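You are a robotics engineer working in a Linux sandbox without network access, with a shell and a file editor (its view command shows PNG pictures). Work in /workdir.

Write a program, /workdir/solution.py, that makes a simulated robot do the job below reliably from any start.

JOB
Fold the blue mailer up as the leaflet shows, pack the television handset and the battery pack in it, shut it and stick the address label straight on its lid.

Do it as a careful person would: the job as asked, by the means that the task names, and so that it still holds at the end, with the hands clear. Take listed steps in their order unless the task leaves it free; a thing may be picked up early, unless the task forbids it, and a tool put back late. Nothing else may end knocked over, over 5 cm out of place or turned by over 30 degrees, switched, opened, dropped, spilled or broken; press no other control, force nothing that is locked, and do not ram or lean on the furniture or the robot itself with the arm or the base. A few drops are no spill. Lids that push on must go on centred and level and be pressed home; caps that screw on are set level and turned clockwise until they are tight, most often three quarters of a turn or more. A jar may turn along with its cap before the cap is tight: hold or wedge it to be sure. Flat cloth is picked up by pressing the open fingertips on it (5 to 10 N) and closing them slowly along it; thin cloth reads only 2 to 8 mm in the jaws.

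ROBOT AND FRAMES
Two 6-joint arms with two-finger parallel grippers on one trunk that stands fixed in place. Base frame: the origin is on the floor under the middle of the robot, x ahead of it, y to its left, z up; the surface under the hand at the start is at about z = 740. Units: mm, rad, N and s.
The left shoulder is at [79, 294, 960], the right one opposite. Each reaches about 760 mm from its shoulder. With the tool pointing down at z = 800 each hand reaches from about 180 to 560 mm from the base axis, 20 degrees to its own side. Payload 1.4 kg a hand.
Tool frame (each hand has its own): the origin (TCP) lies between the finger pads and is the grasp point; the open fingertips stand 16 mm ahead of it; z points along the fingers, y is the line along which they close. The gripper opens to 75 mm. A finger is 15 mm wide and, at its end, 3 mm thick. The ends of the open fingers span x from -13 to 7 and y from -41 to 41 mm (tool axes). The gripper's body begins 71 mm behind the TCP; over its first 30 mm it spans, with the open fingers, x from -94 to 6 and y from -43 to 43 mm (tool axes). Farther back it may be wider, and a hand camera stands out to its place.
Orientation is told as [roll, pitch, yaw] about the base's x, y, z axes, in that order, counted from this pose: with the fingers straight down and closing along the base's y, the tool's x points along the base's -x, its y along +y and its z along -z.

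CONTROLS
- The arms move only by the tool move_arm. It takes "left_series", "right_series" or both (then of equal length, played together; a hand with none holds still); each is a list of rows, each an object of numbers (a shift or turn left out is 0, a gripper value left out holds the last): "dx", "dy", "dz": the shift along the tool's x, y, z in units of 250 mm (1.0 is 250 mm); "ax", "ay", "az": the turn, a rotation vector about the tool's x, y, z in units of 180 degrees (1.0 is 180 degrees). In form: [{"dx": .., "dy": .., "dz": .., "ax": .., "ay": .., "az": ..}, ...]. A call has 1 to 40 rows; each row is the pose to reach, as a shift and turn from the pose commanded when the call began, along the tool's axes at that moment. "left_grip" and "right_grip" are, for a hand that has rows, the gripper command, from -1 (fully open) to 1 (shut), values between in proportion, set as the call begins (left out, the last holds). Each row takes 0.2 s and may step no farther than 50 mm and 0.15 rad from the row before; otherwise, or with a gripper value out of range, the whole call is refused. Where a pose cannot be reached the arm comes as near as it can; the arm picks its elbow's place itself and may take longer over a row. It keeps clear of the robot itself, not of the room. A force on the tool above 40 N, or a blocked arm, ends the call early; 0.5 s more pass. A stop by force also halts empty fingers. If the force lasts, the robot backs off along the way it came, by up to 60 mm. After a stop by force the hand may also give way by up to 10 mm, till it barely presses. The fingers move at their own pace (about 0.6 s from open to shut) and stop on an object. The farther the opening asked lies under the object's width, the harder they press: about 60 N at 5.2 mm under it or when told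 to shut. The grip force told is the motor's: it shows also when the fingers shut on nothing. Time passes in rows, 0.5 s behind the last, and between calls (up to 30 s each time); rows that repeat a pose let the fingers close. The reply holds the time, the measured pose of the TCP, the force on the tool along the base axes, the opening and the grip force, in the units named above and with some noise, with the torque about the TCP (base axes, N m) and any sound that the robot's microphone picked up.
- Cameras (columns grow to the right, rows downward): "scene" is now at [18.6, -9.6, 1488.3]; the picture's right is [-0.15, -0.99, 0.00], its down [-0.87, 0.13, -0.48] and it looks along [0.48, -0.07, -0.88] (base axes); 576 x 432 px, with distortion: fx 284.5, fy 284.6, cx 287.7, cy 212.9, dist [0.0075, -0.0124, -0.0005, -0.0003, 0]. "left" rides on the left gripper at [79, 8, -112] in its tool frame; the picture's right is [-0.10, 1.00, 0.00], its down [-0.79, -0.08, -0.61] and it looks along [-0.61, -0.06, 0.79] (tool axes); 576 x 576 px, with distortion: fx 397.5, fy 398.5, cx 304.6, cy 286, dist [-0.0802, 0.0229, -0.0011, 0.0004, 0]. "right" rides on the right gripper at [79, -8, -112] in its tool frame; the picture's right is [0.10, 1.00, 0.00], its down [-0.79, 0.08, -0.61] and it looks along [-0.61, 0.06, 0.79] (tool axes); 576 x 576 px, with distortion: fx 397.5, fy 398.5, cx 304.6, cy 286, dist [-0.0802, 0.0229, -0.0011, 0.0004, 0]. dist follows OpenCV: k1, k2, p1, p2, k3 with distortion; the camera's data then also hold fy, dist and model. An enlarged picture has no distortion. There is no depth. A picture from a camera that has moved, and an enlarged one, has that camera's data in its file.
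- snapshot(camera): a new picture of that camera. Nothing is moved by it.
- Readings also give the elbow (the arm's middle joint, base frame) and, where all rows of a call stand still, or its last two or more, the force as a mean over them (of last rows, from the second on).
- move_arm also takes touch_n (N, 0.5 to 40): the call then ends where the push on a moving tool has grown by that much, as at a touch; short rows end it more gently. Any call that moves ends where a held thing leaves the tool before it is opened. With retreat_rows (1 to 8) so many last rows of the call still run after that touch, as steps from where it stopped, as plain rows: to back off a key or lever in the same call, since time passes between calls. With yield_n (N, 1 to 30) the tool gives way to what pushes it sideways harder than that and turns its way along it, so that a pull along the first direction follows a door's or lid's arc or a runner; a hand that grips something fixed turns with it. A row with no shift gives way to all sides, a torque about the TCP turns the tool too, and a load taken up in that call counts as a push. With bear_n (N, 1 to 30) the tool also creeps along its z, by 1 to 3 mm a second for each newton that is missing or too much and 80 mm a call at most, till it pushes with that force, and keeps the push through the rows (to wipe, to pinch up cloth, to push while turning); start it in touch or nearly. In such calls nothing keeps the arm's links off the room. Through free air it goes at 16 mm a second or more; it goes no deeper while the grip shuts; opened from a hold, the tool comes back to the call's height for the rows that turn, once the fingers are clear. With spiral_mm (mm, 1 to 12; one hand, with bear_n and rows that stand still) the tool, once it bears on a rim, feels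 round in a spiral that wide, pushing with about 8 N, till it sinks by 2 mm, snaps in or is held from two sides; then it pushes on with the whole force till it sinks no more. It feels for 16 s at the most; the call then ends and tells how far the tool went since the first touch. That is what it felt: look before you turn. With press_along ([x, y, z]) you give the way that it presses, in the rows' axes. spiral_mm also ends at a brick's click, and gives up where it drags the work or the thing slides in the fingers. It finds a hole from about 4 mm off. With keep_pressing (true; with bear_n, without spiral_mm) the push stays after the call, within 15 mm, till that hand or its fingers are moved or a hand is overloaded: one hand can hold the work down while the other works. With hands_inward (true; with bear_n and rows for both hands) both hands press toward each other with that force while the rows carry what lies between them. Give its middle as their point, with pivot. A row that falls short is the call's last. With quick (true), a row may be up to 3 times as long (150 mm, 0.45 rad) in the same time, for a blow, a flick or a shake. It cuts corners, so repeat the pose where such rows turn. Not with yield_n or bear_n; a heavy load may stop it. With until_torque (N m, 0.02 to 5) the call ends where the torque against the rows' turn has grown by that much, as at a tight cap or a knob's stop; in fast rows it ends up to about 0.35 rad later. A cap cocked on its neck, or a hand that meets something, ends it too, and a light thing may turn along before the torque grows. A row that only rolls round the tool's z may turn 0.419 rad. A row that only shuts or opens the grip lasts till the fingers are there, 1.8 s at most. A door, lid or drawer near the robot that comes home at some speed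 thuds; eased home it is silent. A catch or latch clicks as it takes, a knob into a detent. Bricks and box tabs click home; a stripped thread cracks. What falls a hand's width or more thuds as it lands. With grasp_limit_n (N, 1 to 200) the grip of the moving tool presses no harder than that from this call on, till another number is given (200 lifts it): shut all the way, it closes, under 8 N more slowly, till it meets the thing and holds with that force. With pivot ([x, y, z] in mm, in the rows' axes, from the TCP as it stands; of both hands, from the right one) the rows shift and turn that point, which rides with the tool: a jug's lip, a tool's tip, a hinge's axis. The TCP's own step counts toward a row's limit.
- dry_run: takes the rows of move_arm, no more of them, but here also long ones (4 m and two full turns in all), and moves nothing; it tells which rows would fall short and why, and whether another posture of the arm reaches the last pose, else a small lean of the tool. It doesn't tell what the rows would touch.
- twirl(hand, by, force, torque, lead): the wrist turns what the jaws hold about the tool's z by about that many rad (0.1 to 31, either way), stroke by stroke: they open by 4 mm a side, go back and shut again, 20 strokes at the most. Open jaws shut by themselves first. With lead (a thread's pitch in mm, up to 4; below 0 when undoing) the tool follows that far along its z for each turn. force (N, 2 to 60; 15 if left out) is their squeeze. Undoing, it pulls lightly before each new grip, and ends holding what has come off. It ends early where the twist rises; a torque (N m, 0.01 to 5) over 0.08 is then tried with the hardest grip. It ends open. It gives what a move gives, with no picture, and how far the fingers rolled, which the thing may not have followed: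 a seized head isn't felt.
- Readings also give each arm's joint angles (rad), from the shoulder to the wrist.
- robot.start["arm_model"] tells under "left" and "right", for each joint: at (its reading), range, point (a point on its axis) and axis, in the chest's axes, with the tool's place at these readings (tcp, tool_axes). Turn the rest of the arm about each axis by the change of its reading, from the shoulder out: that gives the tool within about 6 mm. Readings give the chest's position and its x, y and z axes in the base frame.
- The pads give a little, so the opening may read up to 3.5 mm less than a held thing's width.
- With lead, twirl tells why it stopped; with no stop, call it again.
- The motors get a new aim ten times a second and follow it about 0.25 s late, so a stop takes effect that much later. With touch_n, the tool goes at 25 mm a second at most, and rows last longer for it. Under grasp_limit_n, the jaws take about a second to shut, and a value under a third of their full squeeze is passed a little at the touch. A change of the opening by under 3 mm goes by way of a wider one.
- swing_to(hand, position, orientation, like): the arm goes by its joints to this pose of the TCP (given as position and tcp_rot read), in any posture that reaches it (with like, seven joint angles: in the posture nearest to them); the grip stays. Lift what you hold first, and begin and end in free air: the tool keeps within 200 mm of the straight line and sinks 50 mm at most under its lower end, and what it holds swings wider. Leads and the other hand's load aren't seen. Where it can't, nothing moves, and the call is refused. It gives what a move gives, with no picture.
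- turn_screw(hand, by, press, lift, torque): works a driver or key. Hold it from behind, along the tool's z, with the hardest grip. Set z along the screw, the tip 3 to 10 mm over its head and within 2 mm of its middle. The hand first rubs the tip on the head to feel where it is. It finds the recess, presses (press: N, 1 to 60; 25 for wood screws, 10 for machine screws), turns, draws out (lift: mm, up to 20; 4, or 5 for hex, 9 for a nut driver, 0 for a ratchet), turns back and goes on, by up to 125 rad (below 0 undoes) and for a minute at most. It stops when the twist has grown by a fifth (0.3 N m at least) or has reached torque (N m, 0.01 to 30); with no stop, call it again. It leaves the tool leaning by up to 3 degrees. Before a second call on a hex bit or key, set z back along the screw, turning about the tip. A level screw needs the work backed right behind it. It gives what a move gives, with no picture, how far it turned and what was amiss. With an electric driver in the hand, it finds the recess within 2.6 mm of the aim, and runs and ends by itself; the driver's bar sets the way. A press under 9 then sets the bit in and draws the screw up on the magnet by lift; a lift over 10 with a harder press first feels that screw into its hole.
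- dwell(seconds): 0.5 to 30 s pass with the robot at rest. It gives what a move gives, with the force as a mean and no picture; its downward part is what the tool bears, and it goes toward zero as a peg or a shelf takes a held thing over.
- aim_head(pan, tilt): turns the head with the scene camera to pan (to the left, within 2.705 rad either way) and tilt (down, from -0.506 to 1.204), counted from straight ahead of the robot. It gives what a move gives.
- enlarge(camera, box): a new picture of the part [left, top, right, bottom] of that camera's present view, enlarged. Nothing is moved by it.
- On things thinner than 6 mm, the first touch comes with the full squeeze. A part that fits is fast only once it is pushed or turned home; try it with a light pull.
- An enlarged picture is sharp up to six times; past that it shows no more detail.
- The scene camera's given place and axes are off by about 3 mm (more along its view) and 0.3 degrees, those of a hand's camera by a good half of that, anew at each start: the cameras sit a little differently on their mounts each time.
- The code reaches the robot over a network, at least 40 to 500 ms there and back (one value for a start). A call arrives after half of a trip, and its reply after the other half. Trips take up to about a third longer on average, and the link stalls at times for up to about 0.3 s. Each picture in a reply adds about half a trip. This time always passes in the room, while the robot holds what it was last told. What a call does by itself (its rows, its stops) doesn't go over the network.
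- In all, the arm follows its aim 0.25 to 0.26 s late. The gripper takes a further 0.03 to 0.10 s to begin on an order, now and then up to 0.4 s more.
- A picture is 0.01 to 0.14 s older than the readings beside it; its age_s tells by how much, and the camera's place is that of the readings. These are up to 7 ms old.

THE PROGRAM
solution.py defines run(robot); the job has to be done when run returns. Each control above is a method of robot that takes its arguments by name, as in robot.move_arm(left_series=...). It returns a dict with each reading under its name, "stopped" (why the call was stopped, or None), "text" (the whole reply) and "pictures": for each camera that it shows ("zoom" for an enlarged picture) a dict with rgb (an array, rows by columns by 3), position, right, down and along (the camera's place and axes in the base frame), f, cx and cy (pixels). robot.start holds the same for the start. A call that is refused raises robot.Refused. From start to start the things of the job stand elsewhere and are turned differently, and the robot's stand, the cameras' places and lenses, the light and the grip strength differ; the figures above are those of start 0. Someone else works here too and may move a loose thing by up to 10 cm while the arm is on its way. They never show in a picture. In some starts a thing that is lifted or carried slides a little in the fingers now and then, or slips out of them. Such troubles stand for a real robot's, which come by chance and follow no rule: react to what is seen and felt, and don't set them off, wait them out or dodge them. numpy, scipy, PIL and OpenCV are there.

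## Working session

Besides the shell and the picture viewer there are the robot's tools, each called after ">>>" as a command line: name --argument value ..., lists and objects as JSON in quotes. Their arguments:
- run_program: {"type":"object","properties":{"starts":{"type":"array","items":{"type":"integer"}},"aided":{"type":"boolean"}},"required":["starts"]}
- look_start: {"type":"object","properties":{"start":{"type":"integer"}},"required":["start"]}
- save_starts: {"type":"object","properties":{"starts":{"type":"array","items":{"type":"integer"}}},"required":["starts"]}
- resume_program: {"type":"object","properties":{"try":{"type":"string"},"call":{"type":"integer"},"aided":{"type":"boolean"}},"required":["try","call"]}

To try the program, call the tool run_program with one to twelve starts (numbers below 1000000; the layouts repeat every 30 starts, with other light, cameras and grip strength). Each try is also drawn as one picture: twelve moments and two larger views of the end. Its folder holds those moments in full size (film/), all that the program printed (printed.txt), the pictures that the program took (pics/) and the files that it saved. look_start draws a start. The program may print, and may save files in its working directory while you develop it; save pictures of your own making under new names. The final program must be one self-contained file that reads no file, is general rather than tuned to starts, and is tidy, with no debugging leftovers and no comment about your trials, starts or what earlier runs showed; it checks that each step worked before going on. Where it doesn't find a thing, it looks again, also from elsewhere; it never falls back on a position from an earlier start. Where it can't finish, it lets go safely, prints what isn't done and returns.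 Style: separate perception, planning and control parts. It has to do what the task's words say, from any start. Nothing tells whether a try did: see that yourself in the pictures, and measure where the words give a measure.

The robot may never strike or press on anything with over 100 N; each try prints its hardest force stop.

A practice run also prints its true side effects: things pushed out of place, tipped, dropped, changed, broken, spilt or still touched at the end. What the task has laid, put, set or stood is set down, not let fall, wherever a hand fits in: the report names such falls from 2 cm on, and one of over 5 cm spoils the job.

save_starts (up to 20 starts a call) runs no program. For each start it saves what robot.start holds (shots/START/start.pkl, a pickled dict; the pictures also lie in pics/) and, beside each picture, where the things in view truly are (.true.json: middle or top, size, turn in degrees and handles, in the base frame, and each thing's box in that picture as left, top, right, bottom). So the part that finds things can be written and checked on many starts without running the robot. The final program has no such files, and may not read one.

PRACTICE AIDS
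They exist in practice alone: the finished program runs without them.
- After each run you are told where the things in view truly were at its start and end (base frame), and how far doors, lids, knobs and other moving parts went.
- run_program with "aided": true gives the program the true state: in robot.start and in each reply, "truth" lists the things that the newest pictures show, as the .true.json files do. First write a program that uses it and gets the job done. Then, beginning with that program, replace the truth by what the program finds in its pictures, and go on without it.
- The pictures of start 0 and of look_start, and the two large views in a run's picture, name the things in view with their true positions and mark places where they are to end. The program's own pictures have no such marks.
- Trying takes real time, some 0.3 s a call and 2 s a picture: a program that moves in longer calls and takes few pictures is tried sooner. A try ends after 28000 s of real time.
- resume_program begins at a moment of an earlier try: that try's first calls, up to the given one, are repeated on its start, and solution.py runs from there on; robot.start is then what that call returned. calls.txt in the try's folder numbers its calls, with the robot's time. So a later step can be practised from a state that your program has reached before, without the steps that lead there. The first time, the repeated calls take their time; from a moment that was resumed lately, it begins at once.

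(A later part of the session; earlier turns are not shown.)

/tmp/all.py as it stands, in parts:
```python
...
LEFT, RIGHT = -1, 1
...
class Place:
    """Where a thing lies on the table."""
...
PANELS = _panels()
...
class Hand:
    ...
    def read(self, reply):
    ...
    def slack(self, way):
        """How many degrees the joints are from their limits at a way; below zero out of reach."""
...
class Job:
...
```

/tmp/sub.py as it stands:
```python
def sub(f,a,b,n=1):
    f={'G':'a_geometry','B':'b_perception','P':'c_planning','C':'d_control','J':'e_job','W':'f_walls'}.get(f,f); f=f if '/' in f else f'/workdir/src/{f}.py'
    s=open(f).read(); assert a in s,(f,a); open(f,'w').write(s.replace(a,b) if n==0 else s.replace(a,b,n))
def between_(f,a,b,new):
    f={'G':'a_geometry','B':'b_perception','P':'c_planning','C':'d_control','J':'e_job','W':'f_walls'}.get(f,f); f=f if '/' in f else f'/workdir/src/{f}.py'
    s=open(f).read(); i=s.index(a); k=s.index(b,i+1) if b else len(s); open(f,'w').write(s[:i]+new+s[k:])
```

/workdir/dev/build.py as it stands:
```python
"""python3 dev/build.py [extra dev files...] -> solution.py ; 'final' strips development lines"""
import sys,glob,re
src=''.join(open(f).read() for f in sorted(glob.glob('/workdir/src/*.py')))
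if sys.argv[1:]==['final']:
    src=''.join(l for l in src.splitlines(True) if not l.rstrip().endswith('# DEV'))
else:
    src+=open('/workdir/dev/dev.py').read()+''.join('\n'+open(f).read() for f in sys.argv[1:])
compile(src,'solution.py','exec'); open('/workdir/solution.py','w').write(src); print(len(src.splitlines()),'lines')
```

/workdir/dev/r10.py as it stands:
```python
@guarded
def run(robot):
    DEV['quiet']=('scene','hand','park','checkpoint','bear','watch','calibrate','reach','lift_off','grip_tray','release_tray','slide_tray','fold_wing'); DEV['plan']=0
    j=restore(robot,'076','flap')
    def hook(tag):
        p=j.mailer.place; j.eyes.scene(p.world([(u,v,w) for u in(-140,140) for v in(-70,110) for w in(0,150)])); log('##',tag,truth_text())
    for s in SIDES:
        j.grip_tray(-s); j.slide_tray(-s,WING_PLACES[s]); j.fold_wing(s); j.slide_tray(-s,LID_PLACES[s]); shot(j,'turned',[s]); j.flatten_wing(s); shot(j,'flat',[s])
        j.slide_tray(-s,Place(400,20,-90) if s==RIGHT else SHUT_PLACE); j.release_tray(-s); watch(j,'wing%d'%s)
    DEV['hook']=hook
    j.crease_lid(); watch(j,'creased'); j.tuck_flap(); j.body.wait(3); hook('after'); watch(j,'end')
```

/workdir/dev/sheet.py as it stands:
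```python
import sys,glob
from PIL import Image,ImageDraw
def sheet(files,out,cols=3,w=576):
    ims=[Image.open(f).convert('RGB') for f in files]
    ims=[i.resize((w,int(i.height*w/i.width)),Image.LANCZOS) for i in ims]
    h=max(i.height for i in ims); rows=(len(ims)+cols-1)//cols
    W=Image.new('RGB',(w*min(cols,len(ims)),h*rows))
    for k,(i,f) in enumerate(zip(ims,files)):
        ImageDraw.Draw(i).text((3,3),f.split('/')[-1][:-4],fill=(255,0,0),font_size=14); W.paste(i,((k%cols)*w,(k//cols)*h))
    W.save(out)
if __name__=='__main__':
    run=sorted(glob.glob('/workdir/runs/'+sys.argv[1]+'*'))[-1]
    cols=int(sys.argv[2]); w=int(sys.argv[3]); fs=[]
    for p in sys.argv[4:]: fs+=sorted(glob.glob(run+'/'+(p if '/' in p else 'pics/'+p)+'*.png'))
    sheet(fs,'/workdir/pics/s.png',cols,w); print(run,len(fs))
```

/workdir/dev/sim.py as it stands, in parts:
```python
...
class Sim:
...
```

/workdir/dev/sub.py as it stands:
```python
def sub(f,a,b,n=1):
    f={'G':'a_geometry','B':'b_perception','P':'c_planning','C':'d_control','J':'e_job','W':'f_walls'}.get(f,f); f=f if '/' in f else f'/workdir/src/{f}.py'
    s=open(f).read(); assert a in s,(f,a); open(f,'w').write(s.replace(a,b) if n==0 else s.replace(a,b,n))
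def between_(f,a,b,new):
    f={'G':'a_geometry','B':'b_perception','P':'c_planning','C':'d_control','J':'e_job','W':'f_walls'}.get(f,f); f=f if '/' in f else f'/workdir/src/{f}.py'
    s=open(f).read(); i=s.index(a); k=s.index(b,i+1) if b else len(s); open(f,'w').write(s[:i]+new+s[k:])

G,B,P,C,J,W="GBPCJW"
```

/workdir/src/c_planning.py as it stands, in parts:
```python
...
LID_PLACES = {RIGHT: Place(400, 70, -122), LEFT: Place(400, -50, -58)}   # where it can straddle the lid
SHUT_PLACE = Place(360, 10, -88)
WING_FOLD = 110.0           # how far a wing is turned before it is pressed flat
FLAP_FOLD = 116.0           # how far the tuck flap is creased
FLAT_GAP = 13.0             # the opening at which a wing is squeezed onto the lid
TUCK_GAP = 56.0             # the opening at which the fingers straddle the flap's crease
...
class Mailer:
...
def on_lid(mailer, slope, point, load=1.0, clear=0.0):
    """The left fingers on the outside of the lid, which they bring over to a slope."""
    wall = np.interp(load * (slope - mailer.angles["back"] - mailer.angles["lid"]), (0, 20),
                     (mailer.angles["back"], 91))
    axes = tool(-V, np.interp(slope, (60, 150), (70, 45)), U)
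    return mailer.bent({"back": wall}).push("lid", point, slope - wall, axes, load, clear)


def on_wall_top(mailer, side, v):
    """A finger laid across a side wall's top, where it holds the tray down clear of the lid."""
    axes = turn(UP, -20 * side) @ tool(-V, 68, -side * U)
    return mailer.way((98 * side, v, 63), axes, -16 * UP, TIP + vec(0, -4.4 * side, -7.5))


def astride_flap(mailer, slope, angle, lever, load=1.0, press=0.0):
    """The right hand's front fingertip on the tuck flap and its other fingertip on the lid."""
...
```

```bash
cd /workdir; cat src/f_walls.py; cat dev/h.py; cat /tmp/t15.py
```

```text
    # ---- sliding the blank ----

    def slide(self, path, points):
        """Press both hands on the card and take it through the places of a path."""
        tracks = {}
        for side, point in points.items():
            spots = [place.world(point) for place in path]
            drags = [3 * step / max(np.linalg.norm(step), 20) for step in np.diff(spots, axis=0)]
            tracks[side] = [Way(spot, dragging(side, spot), drag - 10 * UP)
                            for spot, drag in zip(spots, [np.zeros(3)] + drags)]
        self.reach({side: track[0].moved(UP * 14) for side, track in tracks.items()},
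                   dict.fromkeys(SIDES, 0))
        self.bear({side: track[0] for side, track in tracks.items()}, 10)
        self.go({side: track[1:] for side, track in tracks.items()}, step=18)
        for _ in range(4):
            lags = {side: (track[-1].point - self.hands[side].point()) * (1, 1, 0)
                    for side, track in tracks.items()}
            if max(map(np.linalg.norm, lags.values())) < 5:
                break
            self.go({side: [self.hands[side].way.moved(lag, self.hands[side].way.force, 2)]
                     for side, lag in lags.items()})
        self.lift_off(SIDES)

    def square_up(self, goal, hindrance):
        """Slide and turn the flat blank to the place where it is folded."""
        for _ in range(8):
            place = self.mailer.place
            if place.distance(goal) < 12 and abs(wrap(place.yaw - goal.yaw)) < 4:
                return
            path = route(place, goal, *hindrance)
            beyond = [abs(p.yaw - place.yaw) > 52 for p in path] + [True]
            path = path[:beyond.index(True)]
            self.slide(path, drag_points(path))
            self.park()
            self.find_blank()
        raise Setback("the blank does not follow the hands")

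    # ---- the back wall ----

    def open_wing(self):
        holder = self.mailer.way((-70, 170, CARD), tool(-V, 22, unit(V + U)))
        self.pry(RIGHT, ("wing", RIGHT), (138.5, 177), turn(V, -4) @ tool(-V, 6, V), holder, 54)
        self.go({RIGHT: [self.hands[RIGHT].way.moved(self.mailer.place.axes @ vec(34, 0, -15))]}, step=12)
        self.mailer.angles["wing", RIGHT] = rest_after(54)
        self.lift_off(SIDES)

    def grip_wing(self, holder):
        """Hold the base down with the left hand and take the right wing in the other."""
        mailer, gap = self.mailer, 42
        grip = on_wing(mailer, mailer.angles["back"], mailer.angles["lid"], 0)
        if mailer.angles["back"] < 15:
            lower = TIP - vec(0, gap / 2 + 3, 0)
            ways = [replace(grip, point=mailer.place.world(point), at=lower)
                    for point in ((160, 155, 45), (156, 178, 12), (152, 178, 3), (118, 178, 3))]
        else:
            ways = [grip.moved(-back * grip.axes @ UP) for back in (48, 0)]
        self.reach({LEFT: holder.moved(UP * 14), RIGHT: ways[0]}, {RIGHT: gap, LEFT: 0})
        self.bear({LEFT: holder}, 16)
        self.go({RIGHT: ways[1:]}, step=10)
        self.go({RIGHT: [grip.moved(rows=5)]}, {RIGHT: 0})

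    def release_wing(self, wall, lid):
        """Let the creases spring back to about the given angles, and draw the fingers off."""
        free = on_wing(self.mailer, wall, lid, 0)
        self.go({RIGHT: [free]}, step=15)
        self.go({}, {RIGHT: 30})
        self.go({RIGHT: [free.moved(-50 * free.axes @ UP)]})
        self.lift_off(SIDES)

    def raise_lid(self):
        """Fold the back wall far enough for the lid to stay off the table."""
        mailer = self.mailer
        self.grip_wing(mailer.way((15, -22, CARD), tool(-U, 14, heading(30))))
        self.go({RIGHT: [on_wing(mailer, wall, min(80 - wall, 0))
                        for wall in between(mailer.angles["back"], 96)]}, step=15)
        self.body.wait(3)
        self.go({RIGHT: [on_wing(mailer, 75, 0, 0.5)]}, step=15)
        self.release_wing(49, -2)

    def fold_back_wall(self):
        """Take the wall over by the lid's wing; the lid stays upright and so bends back."""
        mailer = self.mailer
        rest, lid = mailer.angles["back"], mailer.angles["lid"]
        self.grip_wing(mailer.way((15, -32, CARD), tool(-U, 22, heading(50))))
        self.go({LEFT: [self.hands[LEFT].way.moved(force=mailer.place.axes @ V * 3 - UP * 18)],
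                 RIGHT: [on_wing(mailer, wall, np.interp(wall, (80, WALL_STOP), (lid, -62)))
                        for wall in between(rest, WALL_STOP)]}, step=15)
        self.crease(RIGHT)
        self.go({RIGHT: [on_wing(mailer, 112, -48, 0.4)]}, step=15)
        self.release_wing(86, -33)

    def shift_to(self, goal):
        """Slide the blank, whose side walls still lie flat, a short way."""
        place = self.mailer.place
        goal = replace(goal, yaw=place.yaw + wrap(goal.yaw - place.yaw))
        self.slide([place, goal], {side: vec(128 * side, -12, CARD) for side in SIDES})

    # ---- the front wall and the ears ----

    def prop_front_wall(self):
        """Tip the blank up by its lid and let its front edge down on the left fingers."""
        mailer = self.mailer
        prop = mailer.way((FRONT_EDGE[0] + 9, FRONT_EDGE[1] + 10, 2), at_front_wall(0))
        self.reach({RIGHT: tipping(mailer, -10), LEFT: prop.moved(mailer.place.axes @ vec(0, -26, 12))},
                   dict.fromkeys(SIDES, 0))
        self.go({RIGHT: [tipping(mailer, angle) for angle in between(-10, 25, 4)]})
        DEV.get("hook", lambda *_: 0)("tipped")  # DEV
        self.go({LEFT: [prop.moved(UP * 5, rows=5), prop.moved(force=-3 * UP, rows=4)]})
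        self.go({RIGHT: [tipping(mailer, angle) for angle in between(25, -8, 5)]})
        DEV.get("hook", lambda *_: 0)("let down")  # DEV
        mailer.place = replace(mailer.place, x=mailer.place.x + 4)

    def fold_front_wall(self):
        mailer, ahead = self.mailer, self.mailer.place.axes @ V
        first = max(mailer.angles["front"], 16)
        flat = mailer.angles["front"] < 12
        if flat:
            self.prop_front_wall()
        else:
            self.reach({LEFT: behind_front_wall(mailer, first, 0).moved(-14 * ahead)}, {LEFT: 0})
        holder = mailer.way((10, 8, CARD), tool(heading(-14), 27, -U), -20 * UP)
        self.reach({RIGHT: holder.moved(UP * 30)}, {RIGHT: 0})
        left = self.hands[LEFT].way
        self.go({RIGHT: [holder.moved(UP * 14), holder.moved(UP * 4, -UP * 2, 5), replace(holder, rows=8)],
                 LEFT: [left, left, left.moved(force=flat * (4 * ahead - 3 * UP))]})
        DEV.get("hook", lambda *_: 0)("propped")  # DEV
        ways = [behind_front_wall(mailer, angle) for angle in (first, *between(first, WALL_STOP, 6))]
        ways[0].rows = 6
        self.go({LEFT: ways, RIGHT: [resisting(holder, way) for way in ways]}, step=15)
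        DEV.get("hook", lambda *_: 0)("over")  # DEV
        self.crease(LEFT)
        self.go({LEFT: [behind_front_wall(mailer, *way) for way in ((112, 0.4), (80, 0), (60, 0))]},
                step=15)
        self.lift_off(SIDES, 70)

    def fold_ears(self, side, walls):
        mailer = self.mailer
        holder = mailer.way((-140 * side, -12, CARD), tool(-side * U - 0.4 * V, 22, side * U))
        self.reach({-side: holder.moved(UP * 14), side: watching(mailer, side)}, dict.fromkeys(SIDES, 0))
        self.bear({-side: holder}, 14)
        for wall in walls:
            rest = mailer.angles[wall + " ear", side]
            self.twist_ear(side, wall, self.nudge_back_ear(side) if wall == "back" and rest < 28 else rest)
        self.lift_off([-side], 70)
        self.withdraw()

    def nudge_back_ear(self, side):
        """Push a back ear out from under the wing; tell the angle at which it will rest."""
        mailer, top = self.mailer, 92
        rest, outward = mailer.angles["back ear", side], mailer.place.axes @ U * side
        start = behind_ear(mailer, side, rest, 0, 13)
        self.reach({side: start.moved(40 * outward)})
        self.go({side: [start] + [behind_ear(mailer, side, a) for a in between(rest, top)]}, step=12)
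        self.go({side: [self.hands[side].way.moved(force=self.hands[side].way.force, rows=4),
                        behind_ear(mailer, side, 60, 0), behind_ear(mailer, side, 40, 0).moved(35 * outward)]})
        self.lift_off([side], 70)
        return rest_after(top) - 4

    def twist_ear(self, side, wall, rest):
        """Take an ear in the fingers and turn it far enough for it to rest square to its wall."""
        mailer, first = self.mailer, max(rest, 14)
        grip = on_ear(mailer, wall, side, first)
        astride = replace(grip, point=on_ear(mailer, wall, side, rest).point)
        self.reach({side: astride.moved(-48 * astride.axes @ UP)}, {side: 34})
        self.go({side: [astride]}, step=15)
        self.go({side: [grip.moved(rows=5)]}, {side: 0}, grasp_limit_n=25)
        self.go({side: [on_ear(mailer, wall, side, angle) for angle in between(first, 150)]})
        self.body.wait(10)
        self.go({side: [on_ear(mailer, wall, side, angle) for angle in between(150, 90)]})
        self.go({}, {side: 18}, grasp_limit_n=200)
        self.lift_off([side], 55)

    # ---- the side walls ----

    def roll_side_wall(self, side):
        mailer, holder = self.mailer, holding(self.mailer, -side)
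        inner, edge, upright = ("inner", side), vec(side * 224.5, 0), at_side_wall(side, 4, -4)
        u, _, w = np.abs(folded(mailer.angles, inner, (*edge, 0)))
        creased = mailer.angles["outer", side] > 35 and mailer.angles["top", side] + mailer.angles[inner] > 50
        strokes = (STRADDLE, *TUCK) if creased else (WEDGE, LIFT, *TUCK)
        if w < 13:
            self.pry(side, inner, edge, upright, holder, 54)
        else:
            first = rolling(mailer, side, strokes[0])[0].moved()
            if u > 185 and not creased:
                first = mailer.way((side * (u + 12), 0, np.clip(w - 12, 4, 50)), upright)
            self.reach({side: first, -side: holder.moved(UP * 14)}, {side: strokes[0][0], -side: 0})
            self.bear({-side: holder})
        for stroke in strokes:
            DEV["chunk"] = DEV.get("roll chunk", 40)  # DEV
            self.body.insist({side: rolling(mailer, side, stroke)}, {side: stroke[0]}, step=10)
            if stroke is WEDGE and u > 185 and self.hands[side].push() @ mailer.place.axes @ U * side > -0.8:
                raise Setback("a side wall slipped off the finger")
        locked = self.lock_tabs(side)
        self.lift_off([side], 100)
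        self.lift_off([-side], 80)
        if not locked:
            raise Setback("a side wall's tabs did not click home")

    def lock_tabs(self, side):
        """Pinch the wall and stroke it downward till both of its tabs have clicked."""
        mailer, move, clicks = self.mailer, self.body.insist, self.body.clicks
        for grip in (15, 15, 21):
            move({side: [pinching(mailer, side, 24, 2, 3)]}, {side: 10.5})
            move({side: [pinching(mailer, side, 24, 4, 6)]}, {side: 0}, grasp_limit_n=grip)
            rolled = self.hands[side].gap > 2.5 * CARD
            if rolled:
                move({side: [pinching(mailer, side, height, grip - 1) for height in (20, 12, 5)]})
                move({side: [pinching(mailer, side, 7, 0, 3)]})
            move({}, {side: 22}, grasp_limit_n=200)
            if self.body.clicks >= clicks + 2 or not rolled:
                break
        return self.body.clicks >= clicks + 2
import glob
open('/tmp/all.py','w').write(''.join(open(f).read() for f in sorted(glob.glob('/workdir/src/*.py'))))
for f_ in ['/tmp/all.py','/workdir/dev/dev.py','/workdir/dev/sim.py','/workdir/dev/aided.py']: exec(compile(open(f_).read(),f_,'exec'))
from PIL import Image,ImageDraw
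DEV['echo']=True
ITEMS=[('television handset',(136,42,18),Place(380,380,30),.11,(30,30,30)),('battery pack',(60,45,16),Place(520,360,10),.08,(230,200,30))]
def film(sim,calls=None,n=12,eye=(-250,-420,330),at=(0,20,50),cols=4,size=(380,300),f=560,out='/workdir/pics/s.png',place=None,times=None):
    F=[x for x in sim.frames if calls is None or calls[0]<=x[1]<=calls[1]]; P=place or sim.place()[0]; ims=[]
    for i in (np.linspace(0,len(F)-1,n).round().astype(int) if times is None else [np.argmin([abs(x[0]-t) for x in F]) for t in times]):
        im=Image.fromarray(sim.draw(P.world(eye),P.world(at),size,f,F[i][2])); ImageDraw.Draw(im).text((3,3),f'[{F[i][1]}] {F[i][0]:.1f}',fill=(200,0,0),font_size=14); ims.append(np.array(im))
    while len(ims)%cols: ims.append(ims[0]*0)
    Image.fromarray(np.vstack([np.hstack(ims[k:k+cols]) for k in range(0,len(ims),cols)])).save(out)
class Eyes:
    def __init__(s,body): pass
def keep(sim,j,name):
    pickle.dump((sim.save(),{s:(tuple(h.told[:4]),vars(h.told.way),h.sag) for s,h in j.hands.items()}),open(f'/tmp/state_{name}.pkl','wb'))
def back(sim,j,name):
    st,H=pickle.load(open(f'/tmp/state_{name}.pkl','rb')); sim.load(st); r=sim.reply()
    for s,h in j.hands.items(): h.read(r); h.told=Row(*H[s][0],Way(**H[s][1])); h.sag=H[s][2]
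    j.look()
exec(open('/workdir/dev/clear.py').read())
DEV['quiet']=('park','aided_look','reach','bear')
class Kin(Sim):
    """no physics: the arms stand where they are told, less the push"""
    def run(s,T,path):
        for h in s.arms:
            if path and h in path: s.qc[h]=path[h][-1]
            s.d.qpos[s.jq[h]]=s.qc[h] if not hasattr(s,'job') else s.goal.get(h,s.qc[h])
        mujoco.mj_kinematics(s.m,s.d)
def kin(place,angles,items=()):
    sim=Kin(place,items); j=Job(sim); sim.job=j; sim.goal={}; rows0=j.body._rows
    def rows(ways):
        r=rows0(ways)
        for s in r: sim.goal[HAND_NAME[s]]=r[s][-1].goal
        return r
    j.body._rows=rows; j.park(gaps={1:0,-1:0}); sim.set_angles(angles); j.look(); return sim,j
Kin.__name__='Sim'
def scan(tag,angles,f,places):
    """plan a step without physics at several places; print the worst margins"""
    global log
    old=log; out=[]
    for P in places:
        near={}
        def log(*a):
            if str(a[0]).strip()=='NEAR':
                for k,v in a[1].items():
                    if v[0]<near.get(k,(99,))[0]: near[k]=v
        try: sim,j=kin(Place(*P),angles); f(j); r=''
        except Setback as e: r=str(e)[4:]
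        out.append(f"{P}: {r} "+' '.join(f'{k}={v[0]}'+(' '+v[2] if len(v)>2 else '') for k,v in near.items()))
    log=old; print(tag,' | '.join(out))
__name__='x'
exec(open('/tmp/t8.py').read())
DEV['quiet']+=('grip_tray','release','slide_tray'); sim.rec=True
sim.m.jnt_range[sim.hj,1]=np.radians([178 if k=='flap' or k[0]=='wing' else 140 for k in sim.keys])
if len(sys.argv)<2:
  back(sim,j,'packed'); n0=sim.n; old=log
  def log(*a):
    if 'NEAR' in str(a[0]): old(*a)
  j.grip_tray(LEFT); j.slide_tray(LEFT,LID_PLACES[RIGHT]); j.fold_flap(); j.look()
  for s in SIDES:
    if s==LEFT: j.grip_tray(-s)
    j.slide_tray(-s,WING_PLACES[s]); j.fold_wing(s); j.slide_tray(-s,LID_PLACES[s]); j.look(); print(truth_text()); j.flatten_wing(s); j.look(); print(truth_text())
    j.slide_tray(-s,Place(400,20,-90) if s==RIGHT else SHUT_PLACE); j.release_tray(-s); j.withdraw(); j.look()
  keep(sim,j,'lid'); log=old
back(sim,j,'lid'); j.crease_lid(); j.withdraw(); j.look(); print(truth_text()); n0=sim.n
j.tuck_flap(); j.body.wait(2); j.look(); print(truth_text())
film(sim,(n0,sim.n),24,cols=6,size=(300,250),f=520,eye=(430,-130,200),at=(0,0,80))
```

```bash
cd /workdir; cat /tmp/t14.py | head -30; cat > /tmp/t16.py <<'E'
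exec(open('/workdir/dev/h.py').read())
sim=Sim(Place(400,0,-90),[]); j=Job(sim)
A={k:0. for k in PANELS}; A.update(back=88,lid=-30,flap=63)
for x in (350,370,390,410):
  for yaw in (-80,-90,-100):
    o=[]
    for y in (-20,10,40):
        m=Mailer(Place(x,y,yaw),A)
        o.append('/'.join('%d'%v for v in (j.hands[RIGHT].slack(on_wall_top(m,RIGHT,2)), j.hands[LEFT].slack(on_wall_top(m,LEFT,-12)), min(j.hands[LEFT].slack(on_lid(m,s,(-18,188))) for s in (55,110,171)), min(j.hands[RIGHT].slack(astride_flap(m,*w)) for w in ((140,63,36,0),(140,110,43,0),(180,80,0,0))))))
    print(x,yaw,o)
E
python3 /tmp/t16.py
```

```text
exec(open('/workdir/dev/h.py').read())
st=pickle.load(open('/workdir/shots/7/start.pkl','rb')); H={s:Hand(s,st) for s in SIDES}
A={'back':88,'front':84,'lid':42,'flap':63}
for flip in(0,180):
  print('flip',flip)
  for x,y,yaw in[(400,20,-75),(370,0,-75),(350,0,-75),(350,0,-90),(350,-30,-75),(330,-20,-90),(370,-30,-90)]:
    m=Mailer(Place(x,y,yaw),A); f=astride_flap(m,128,63,34,0)
    W=[f.moved(-22*f.axes@UP),astride_flap(m,140,110,43),astride_flap(m,160,103,28),astride_flap(m,180,80,0)]
    m0=Mailer(m.place,{'back':84,'lid':-37})
    print((x,y,yaw),[round(H[RIGHT].slack(replace(w,axes=w.axes@turn(UP,flip)))) for w in W],'hold',[round(H[s].slack(on_wall_top(m,s,0))) for s in SIDES],'lid',[round(H[LEFT].slack(on_lid(m0,a,(-18,188)))) for a in(47,100,171)], np.degrees(np.arcsin((f.axes@UP)@m.place.axes@V)).round())
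350 -80 ['23/2/29/24', '26/2/26/21', '29/2/23/17']
350 -90 ['29/26/23/24', '29/25/21/21', '28/26/19/17']
350 -100 ['16/27/19/24', '12/24/18/21', '9/21/18/17']
370 -80 ['23/12/28/22', '26/16/26/19', '29/18/23/15']
370 -90 ['29/30/23/22', '33/30/21/19', '33/26/19/14']
370 -100 ['21/27/19/22', '17/24/18/18', '14/21/18/14']
390 -80 ['23/17/28/20', '25/21/25/16', '28/23/23/11']
390 -90 ['29/34/22/20', '33/30/21/16', '37/26/19/11']
390 -100 ['26/26/19/20', '21/23/18/16', '19/21/18/10']
410 -80 ['23/22/28/17', '25/25/25/13', '28/28/23/7']
410 -90 ['29/34/22/17', '32/30/20/13', '36/26/19/6']
410 -100 ['30/26/19/17', '26/23/18/12', '24/21/5/5']
```

```bash
cd /workdir; python3 - <<'E'
exec(open('/workdir/dev/sub.py').read())
sub(P,'SHUT_PLACE = Place(360, 10, -88)','SHUT_PLACE = Place(390, 10, -92)')
sub(P,'FLAT_GAP = 13.0 ','FLAT_GAP = 12.0 ')
E
python3 dev/build.py dev/aided.py dev/r10.py && echo ok
```

```text
1899 lines
ok
```

>>> resume_program --try "076_start19" --call 402 --aided true

```text
start 19: the program ran to its end; ended at 1085 s after 101 calls; force stops 0; side effects: none; picture: runs/078_start19/film.png
truly, at the start (base frame, mm): blue mailer middle [344.0, -33.0, 741.0], turned -100.0 degrees; television handset middle [586.0, 404.0, 749.0], turned -23.0 degrees; blue mailer inside top [348.0, -34.0, 743.0], turned -100.0 degrees; battery pack middle [577.0, 236.0, 748.0], turned 178.0 degrees; address label middle [426.0, -299.0, 815.0], turned -80.0 degrees; blue mailer right outer wall middle [321.0, -160.0, 741.0], turned to -0.0 degrees (shut 90.0, open 0.0); blue mailer right front ear middle [241.0, -135.0, 741.0], turned to -0.0 degrees (shut 90.0, open 0.0); blue mailer right wall top middle [315.0, -193.0, 741.0], turned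 to 0.0 degrees (shut 90.0, open 0.0); blue mailer front wall middle [261.0, -18.0, 741.0], turned to -0.0 degrees (shut 90.0, open 0.0); blue mailer right back ear middle [405.0, -165.0, 741.0], turned to 0.0 degrees (shut 90.0, open 0.0); blue mailer right inner wall middle [310.0, -226.0, 741.0], turned to 0.0 degrees (shut 90.0, open 0.0); blue mailer back wall middle [427.0, -48.0, 741.0], turned to -0.0 degrees (shut 90.0, open 0.0); blue mailer left front ear middle [283.0, 98.0, 741.0], turned to -0.0 degrees (shut 90.0, open 0.0); blue mailer left inner wall middle [379.0, 160.0, 741.0], turned to 0.0 degrees (shut 90.0, open 0.0); blue mailer left wall top middle [373.0, 127.0, 741.0], turned to 0.0 degrees (shut 90.0, open 0.0); blue mailer left outer wall middle [367.0, 94.0, 741.0], turned to -0.0 degrees (shut 90.0, open 0.0)
truly, at the end (base frame, mm): blue mailer middle [392.0, 8.0, 741.0], turned -91.0 degrees; address label middle [426.0, -299.0, 815.0], turned -80.0 degrees; label feeder middle [465.0, -292.0, 777.0], turned -80.0 degrees; blue mailer left wall top middle [395.0, 103.0, 803.0], turned to 87.2 degrees (shut 90.0, open 0.0); blue mailer right wall top middle [390.0, -87.0, 803.0], turned to 84.5 degrees (shut 90.0, open 0.0); blue mailer right front ear middle [357.0, -86.0, 773.0], turned to 89.4 degrees (shut 90.0, open 0.0); blue mailer left front ear middle [361.0, 104.0, 773.0], turned to 89.5 degrees (shut 90.0, open 0.0); blue mailer left outer wall middle [395.0, 106.0, 772.0], turned to 89.5 degrees (shut 90.0, open 0.0); blue mailer right outer wall middle [390.0, -91.0, 772.0], turned to 89.6 degrees (shut 90.0, open 0.0); blue mailer left inner wall middle [395.0, 99.0, 773.0], turned to 92.1 degrees (shut 90.0, open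 0.0); blue mailer right inner wall middle [390.0, -83.0, 773.0], turned to 94.8 degrees (shut 90.0, open 0.0); blue mailer left lid wing middle [395.0, 94.0, 778.0], turned to 92.3 degrees (shut 90.0, open 0.0); blue mailer right lid wing middle [391.0, -78.0, 778.0], turned to 91.7 degrees (shut 90.0, open 0.0); blue mailer lid middle [393.0, 8.0, 800.0], turned to 91.0 degrees (shut 90.0, open 0.0); blue mailer tuck flap middle [341.0, 9.0, 771.0], turned to 88.4 degrees (shut 90.0, open 0.0); blue mailer front wall middle [335.0, 9.0, 772.0], turned to 84.0 degrees (shut 90.0, open 0.0)
truly, parts that move: blue mailer right outer wall turns from 90 (shut) to 0 (open) degrees: -0 at the start, -0 to 90.4 on the way, 89.6 at the end; blue mailer right front ear turns from 90 (shut) to 0 (open) degrees: -0 at the start, -0 to 90 on the way, 89.4 at the end; blue mailer right wall top turns from 90 (shut) to 0 (open) degrees: 0 at the start, 0 to 85.3 on the way, 84.5 at the end; blue mailer front wall turns from 90 (shut) to 0 (open) degrees: -0 at the start, -0 to 84.3 on the way, 84 at the end; blue mailer right back ear turns from 90 (shut) to 0 (open) degrees: 0 at the start, 0 to 90 on the way, 89.5 at the end; blue mailer right inner wall turns from 90 (shut) to 0 (open) degrees: 0 at the start, 0 to 98.5 on the way, 94.8 at the end; blue mailer back wall turns from 90 (shut) to 0 (open) degrees: -0 at the start, -0 to 91.3 on the way, 91.3 at the end; blue mailer left front ear turns from 90 (shut) to 0 (open) degrees: -0 at the start, -0 to 89.7 on the way, 89.5 at the end
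ck wing1 435
ck wing-1 468
ck creased 482
ck end 503
```

```bash
cd /workdir; cut -c1-260 runs/078*/log.txt; ls runs/078*/pics | tail -30
```

```text
restored right [-0.7  0.6  0.1]
restored left [-0.6 -0.7  0.3]
   NEAR {'arms': (-3, 10, '2[-173,-79,-72]>5[-44,-3,-216]')}
   NEAR {'arms': (-5, 0, '2[-173,-79,-72]>5[-44,-3,-216]')}
## turned box(406,70,-122,t0) F=84 B=84 L=-34 T=63 Rfe=89? Rbe=89? Rw=58 Ro=90? Rt=83? Ri=97? Lfe=90 Lbe=90 Lo=90 Lt=80 Li=100
[419] flatten_wing<run t=913 |r[181  99 110] P[-0.3  0.4  0.4] g54 box(406,70,-122,t0) F=84 B=84 Rbe=89 Rw=58 Rt=83 Lfe=90 Lbe=90 Lo=90 Lt=80 Li=100
[420] flatten_wing<run t=916 |r[ 79  91 107] P[-0.5 -0.1 -0. ] g54 Rw=103
[421] insist<flatten_wing t=918 |r[ 53  84 113] P[-0.5 -0.  -0.6] g38 box(406,71,-122,t0) L=-36 Rw=133
[422] insist<flatten_wing t=922 |r[ 55  94 106] P[ 1.6  0.1 -0.2] g12 box(405,71,-122,t0) L=-34 Rw=164 Lfe=89 Lbe=89
[423] insist<flatten_wing t=924 |r[180 103 113] P[-0.7 -0.1  0.1] g54 L=-37 Rw=92
## flat box(405,71,-122,t0) F=84 B=84 L=-37 T=63? Rfe=89? Rbe=89 Rw=92 Ro=90? Rt=83? Ri=97? Lfe=89 Lbe=89 Lo=90 Lt=80 Li=100
## wing1 box(404,26,-90,t0) F=84? B=84? L=-37? T=63? Rfe=89 Rbe=89 Rw=92? Ro=90 Rt=83 Ri=97 Lfe=89 Lbe=89 Lo=90 Lt=80 Li=99
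=== checkpoint wing1 at call 435
## turned box(402,-52,-59,t1) F=84 B=84 L=-37 T=63 Rfe=90 Rbe=90 Rw=92 Ro=90 Rt=82 Ri=98 Lfe=89? Lbe=89? Lw=58 Lo=90? Lt=80? Li=99?
[452] flatten_wing<run t=975 |l[-181  103  108] P[0.7 0.1 0.5] g54 box(402,-52,-59,t1) Rfe=90 Rbe=90 Rt=82 Ri=98 Lw=58
[453] flatten_wing<run t=978 |l[-79  93 104] P[ 1.5 -0.1 -0.5] g54 box(402,-53,-59,t1) Lw=102
[454] insist<flatten_wing t=980 |r[93 -5 39] P[-0.5  1.1 -2.7] g9 |l[-54  86 111] P[ 1.4 -0.  -1. ] g38 box(403,-53,-59,t1) Rfe=89 Rbe=89 Lw=133
[455] insist<flatten_wing t=984 |r[94 -6 38] P[ 0.2  1.3 -3. ] g9 |l[-56  96 103] P[-0.7  0.2  0.1] g12 box(401,-53,-58,t1) T=61 Lw=165
[456] insist<flatten_wing t=986 |l[-180  105  109] P[-0.1 -0.4 -0.4] g54 box(399,-52,-57,t1) L=-36 Lw=92
## flat box(399,-52,-57,t1) F=84 B=84 L=-36 T=61? Rfe=89 Rbe=89 Rw=92 Ro=90 Rt=82 Ri=98 Lfe=89? Lbe=89 Lw=92 Lo=90? Lt=80? Li=99?
## wing-1 box(393,9,-92,t0) F=84? B=84? L=-36? T=61? Rfe=89 Rbe=89? Rw=92? Ro=90 Rt=82 Ri=98 Lfe=89 Lbe=89 Lw=92 Lo=90 Lt=80 Li=99
=== checkpoint wing-1 at call 468
[469] crease_lid<run t=1002 |l[-100  143   93] P[0.7 1.1 0. ] g0 box(393,9,-92,t0)
[472] crease_lid<run t=1014 |l[-17 -17  73] P[-0.8 -0.7 -2. ] g0 box(392,9,-92,t0) L=80 Rfe=90 Rbe=90 Rt=85 Ri=96
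## over box(392,9,-92,t0) F=84 B=84? L=80 T=61 Rfe=90 Rbe=90 Rw=92 Ro=90 Rt=85 Ri=96 Lfe=89? Lbe=89? Lw=92 Lo=90? Lt=80 Li=99?
[474] crease_lid<run t=1027 T=60 Ri=95
[475] crease_lid<run t=1030 |l[-74  37 169] P[-0.2 -0.6  0. ] g0 B=91 L=49
## creased box(392,9,-92,t0) F=84? B=91? L=49? T=59? Rfe=89 Rbe=90? Rw=92 Ro=90 Rt=84 Ri=95 Lfe=89 Lbe=89? Lw=92 Lo=90 Lt=80 Li=99
=== checkpoint creased at call 482
[483] tuck_flap<run t=1042 |r[ 20 -25 161] P[ 0.   0.4 -0. ] g56 T=59 Rfe=89 Rt=84
[486] tuck_flap<run t=1051 |r[ 25 -18  91] P[-0.   2.2  0.3] g56 box(393,8,-92,t0) L=57 T=99 Lfe=90 Lt=86 Li=94
## pushed box(393,8,-92,t0) F=84 B=91? L=57 T=99 Rfe=89? Rbe=90? Rw=92 Ro=90? Rt=84 Ri=95 Lfe=90 Lbe=89? Lw=92 Lo=90 Lt=86 Li=94
[488] tuck_flap<run t=1054 |r[ 25 -21  78] P[-0.3  1.1 -2.9] g56 L=65 T=100 Lw=93 Lt=87
## tucked box(393,8,-92,t0) F=84 B=91? L=65 T=100 Rfe=89 Rbe=90? Rw=92 Ro=90? Rt=84 Ri=95? Lfe=90 Lbe=89? Lw=93 Lo=90 Lt=87 Li=94
[490] tuck_flap<run t=1055 |r[ 24 -26  72] P[-0.1 -0.6 -4.1] g56 L=77 T=97 Lw=98 Lt=88 Li=92
[492] tuck_flap<run t=1060 |r[ 24 -28  59] P[ -0.2   0.3 -10.2] g56 box(392,8,-91,t0) L=91 T=88 Lw=92 Lt=87
## shut box(392,8,-91,t0) F=84 B=91? L=91 T=88 Rfe=89 Rbe=90? Rw=92 Ro=90? Rt=84 Ri=95? Lfe=90 Lbe=89? Lw=92 Lo=90 Lt=87 Li=92
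[494] tuck_flap<run t=1071
[496] run<run t=1077
## after box(392,8,-91,t0) F=84 B=91? L=91 T=88 Rfe=89 Rbe=90? Rw=92 Ro=90? Rt=84 Ri=95? Lfe=90 Lbe=89? Lw=92 Lo=90 Lt=87 Li=92
## end box(392,8,-91,t0) F=84? B=91? L=91? T=88? Rfe=89 Rbe=90? Rw=92 Ro=90 Rt=84 Ri=95 Lfe=90 Lbe=89? Lw=92 Lo=90 Lt=87 Li=92
=== checkpoint end at call 503
real time 362
534_right.json
534_right.png
535_left.json
535_left.png
541_zoom.json
541_zoom.png
547_zoom.json
547_zoom.png
548_zoom.json
548_zoom.png
549_right.json
549_right.png
550_left.json
550_left.png
556_zoom.json
556_zoom.png
558_zoom.json
558_zoom.png
562_zoom.json
562_zoom.png
566_zoom.json
566_zoom.png
569_zoom.json
569_zoom.png
570_zoom.json
570_zoom.png
571_right.json
571_right.png
572_left.json
572_left.png
```

View /workdir/runs/078_start19/film.png

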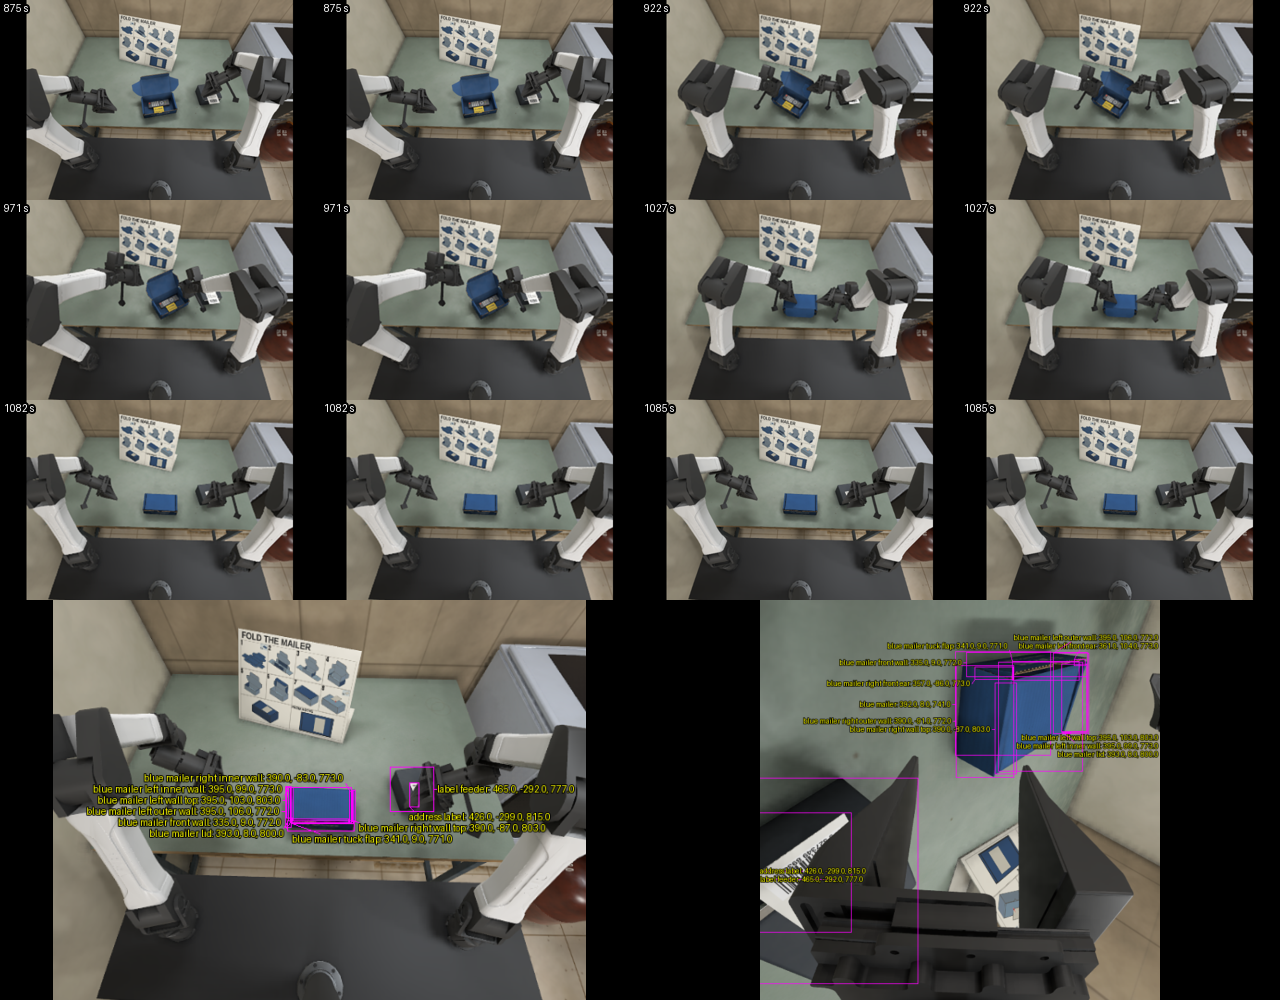

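```bash
cd /workdir; python3 dev/sheet.py 078 3 480 'pics/5[5-7]*'; grep -h heard runs/078*/*.txt | tail -5
```

```text
/workdir/runs/078_start19 9
```

View /workdir/pics/s.png

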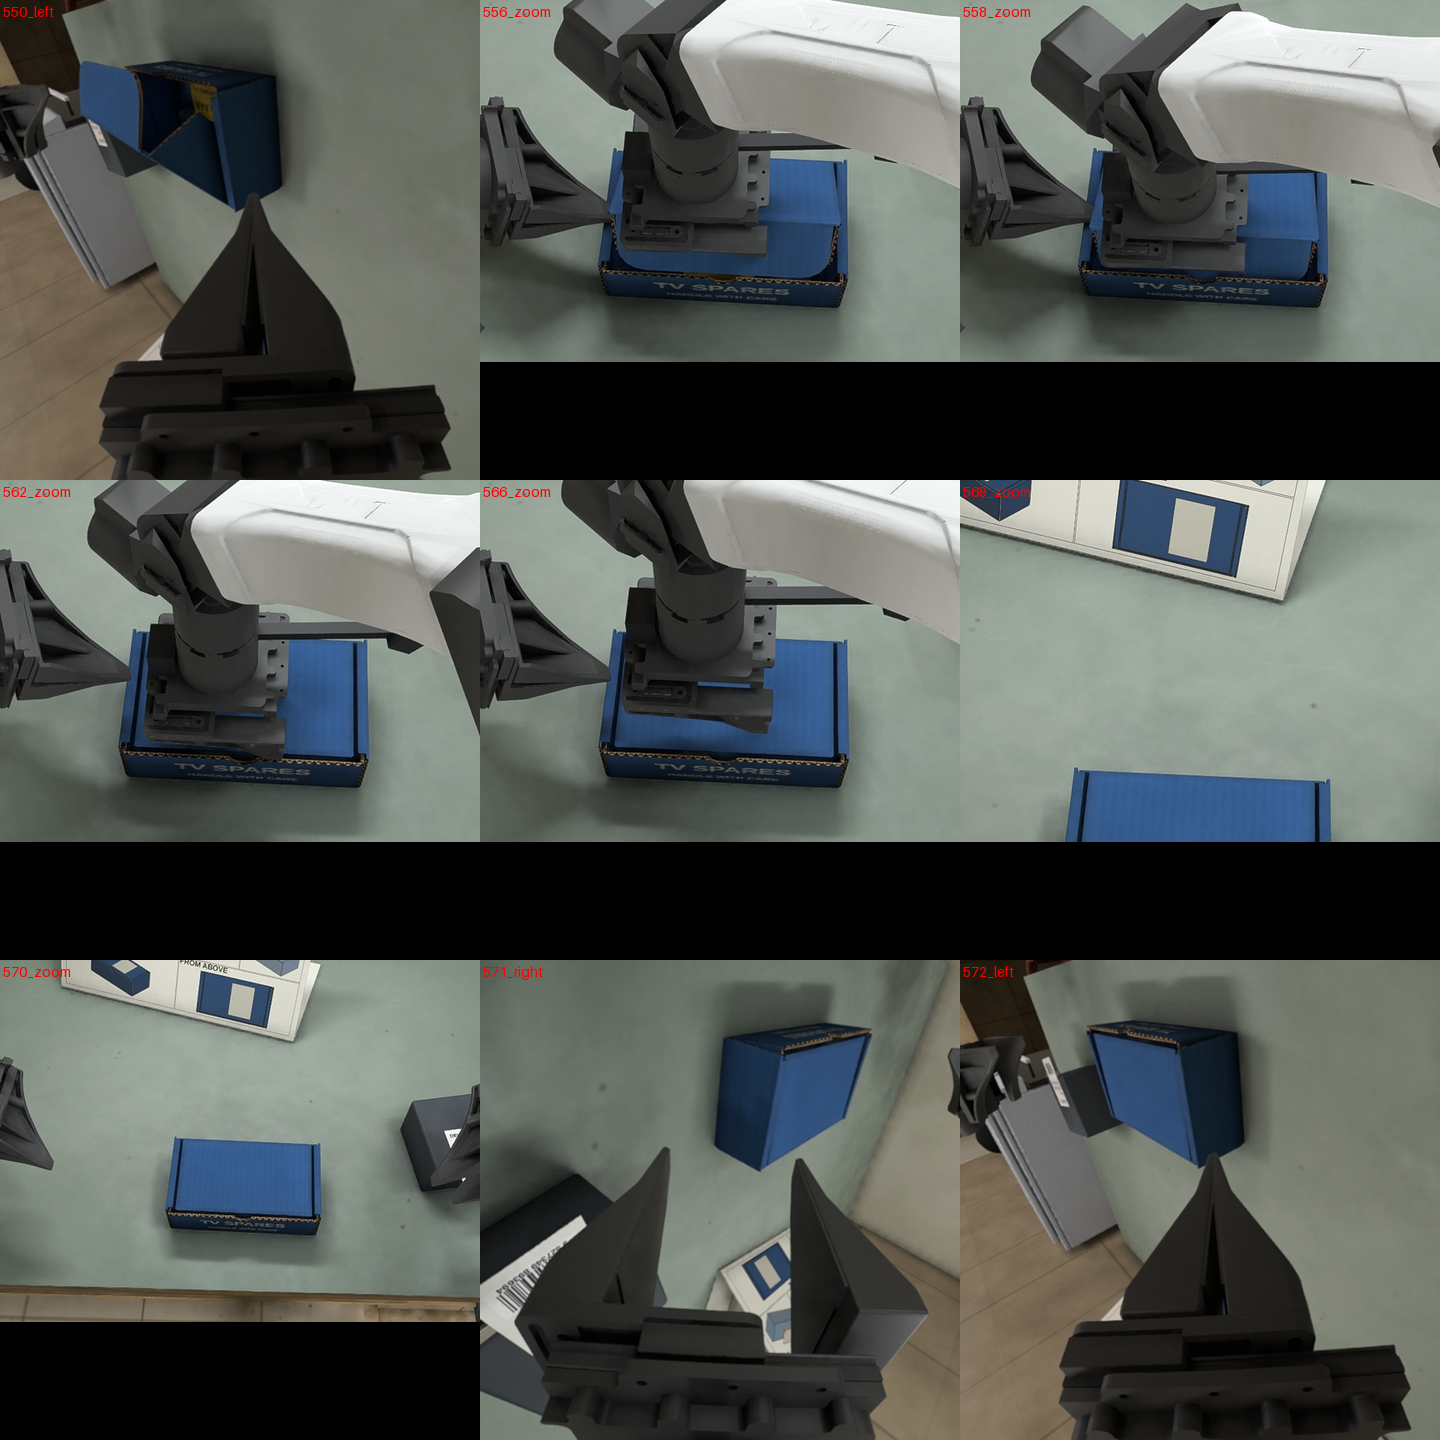

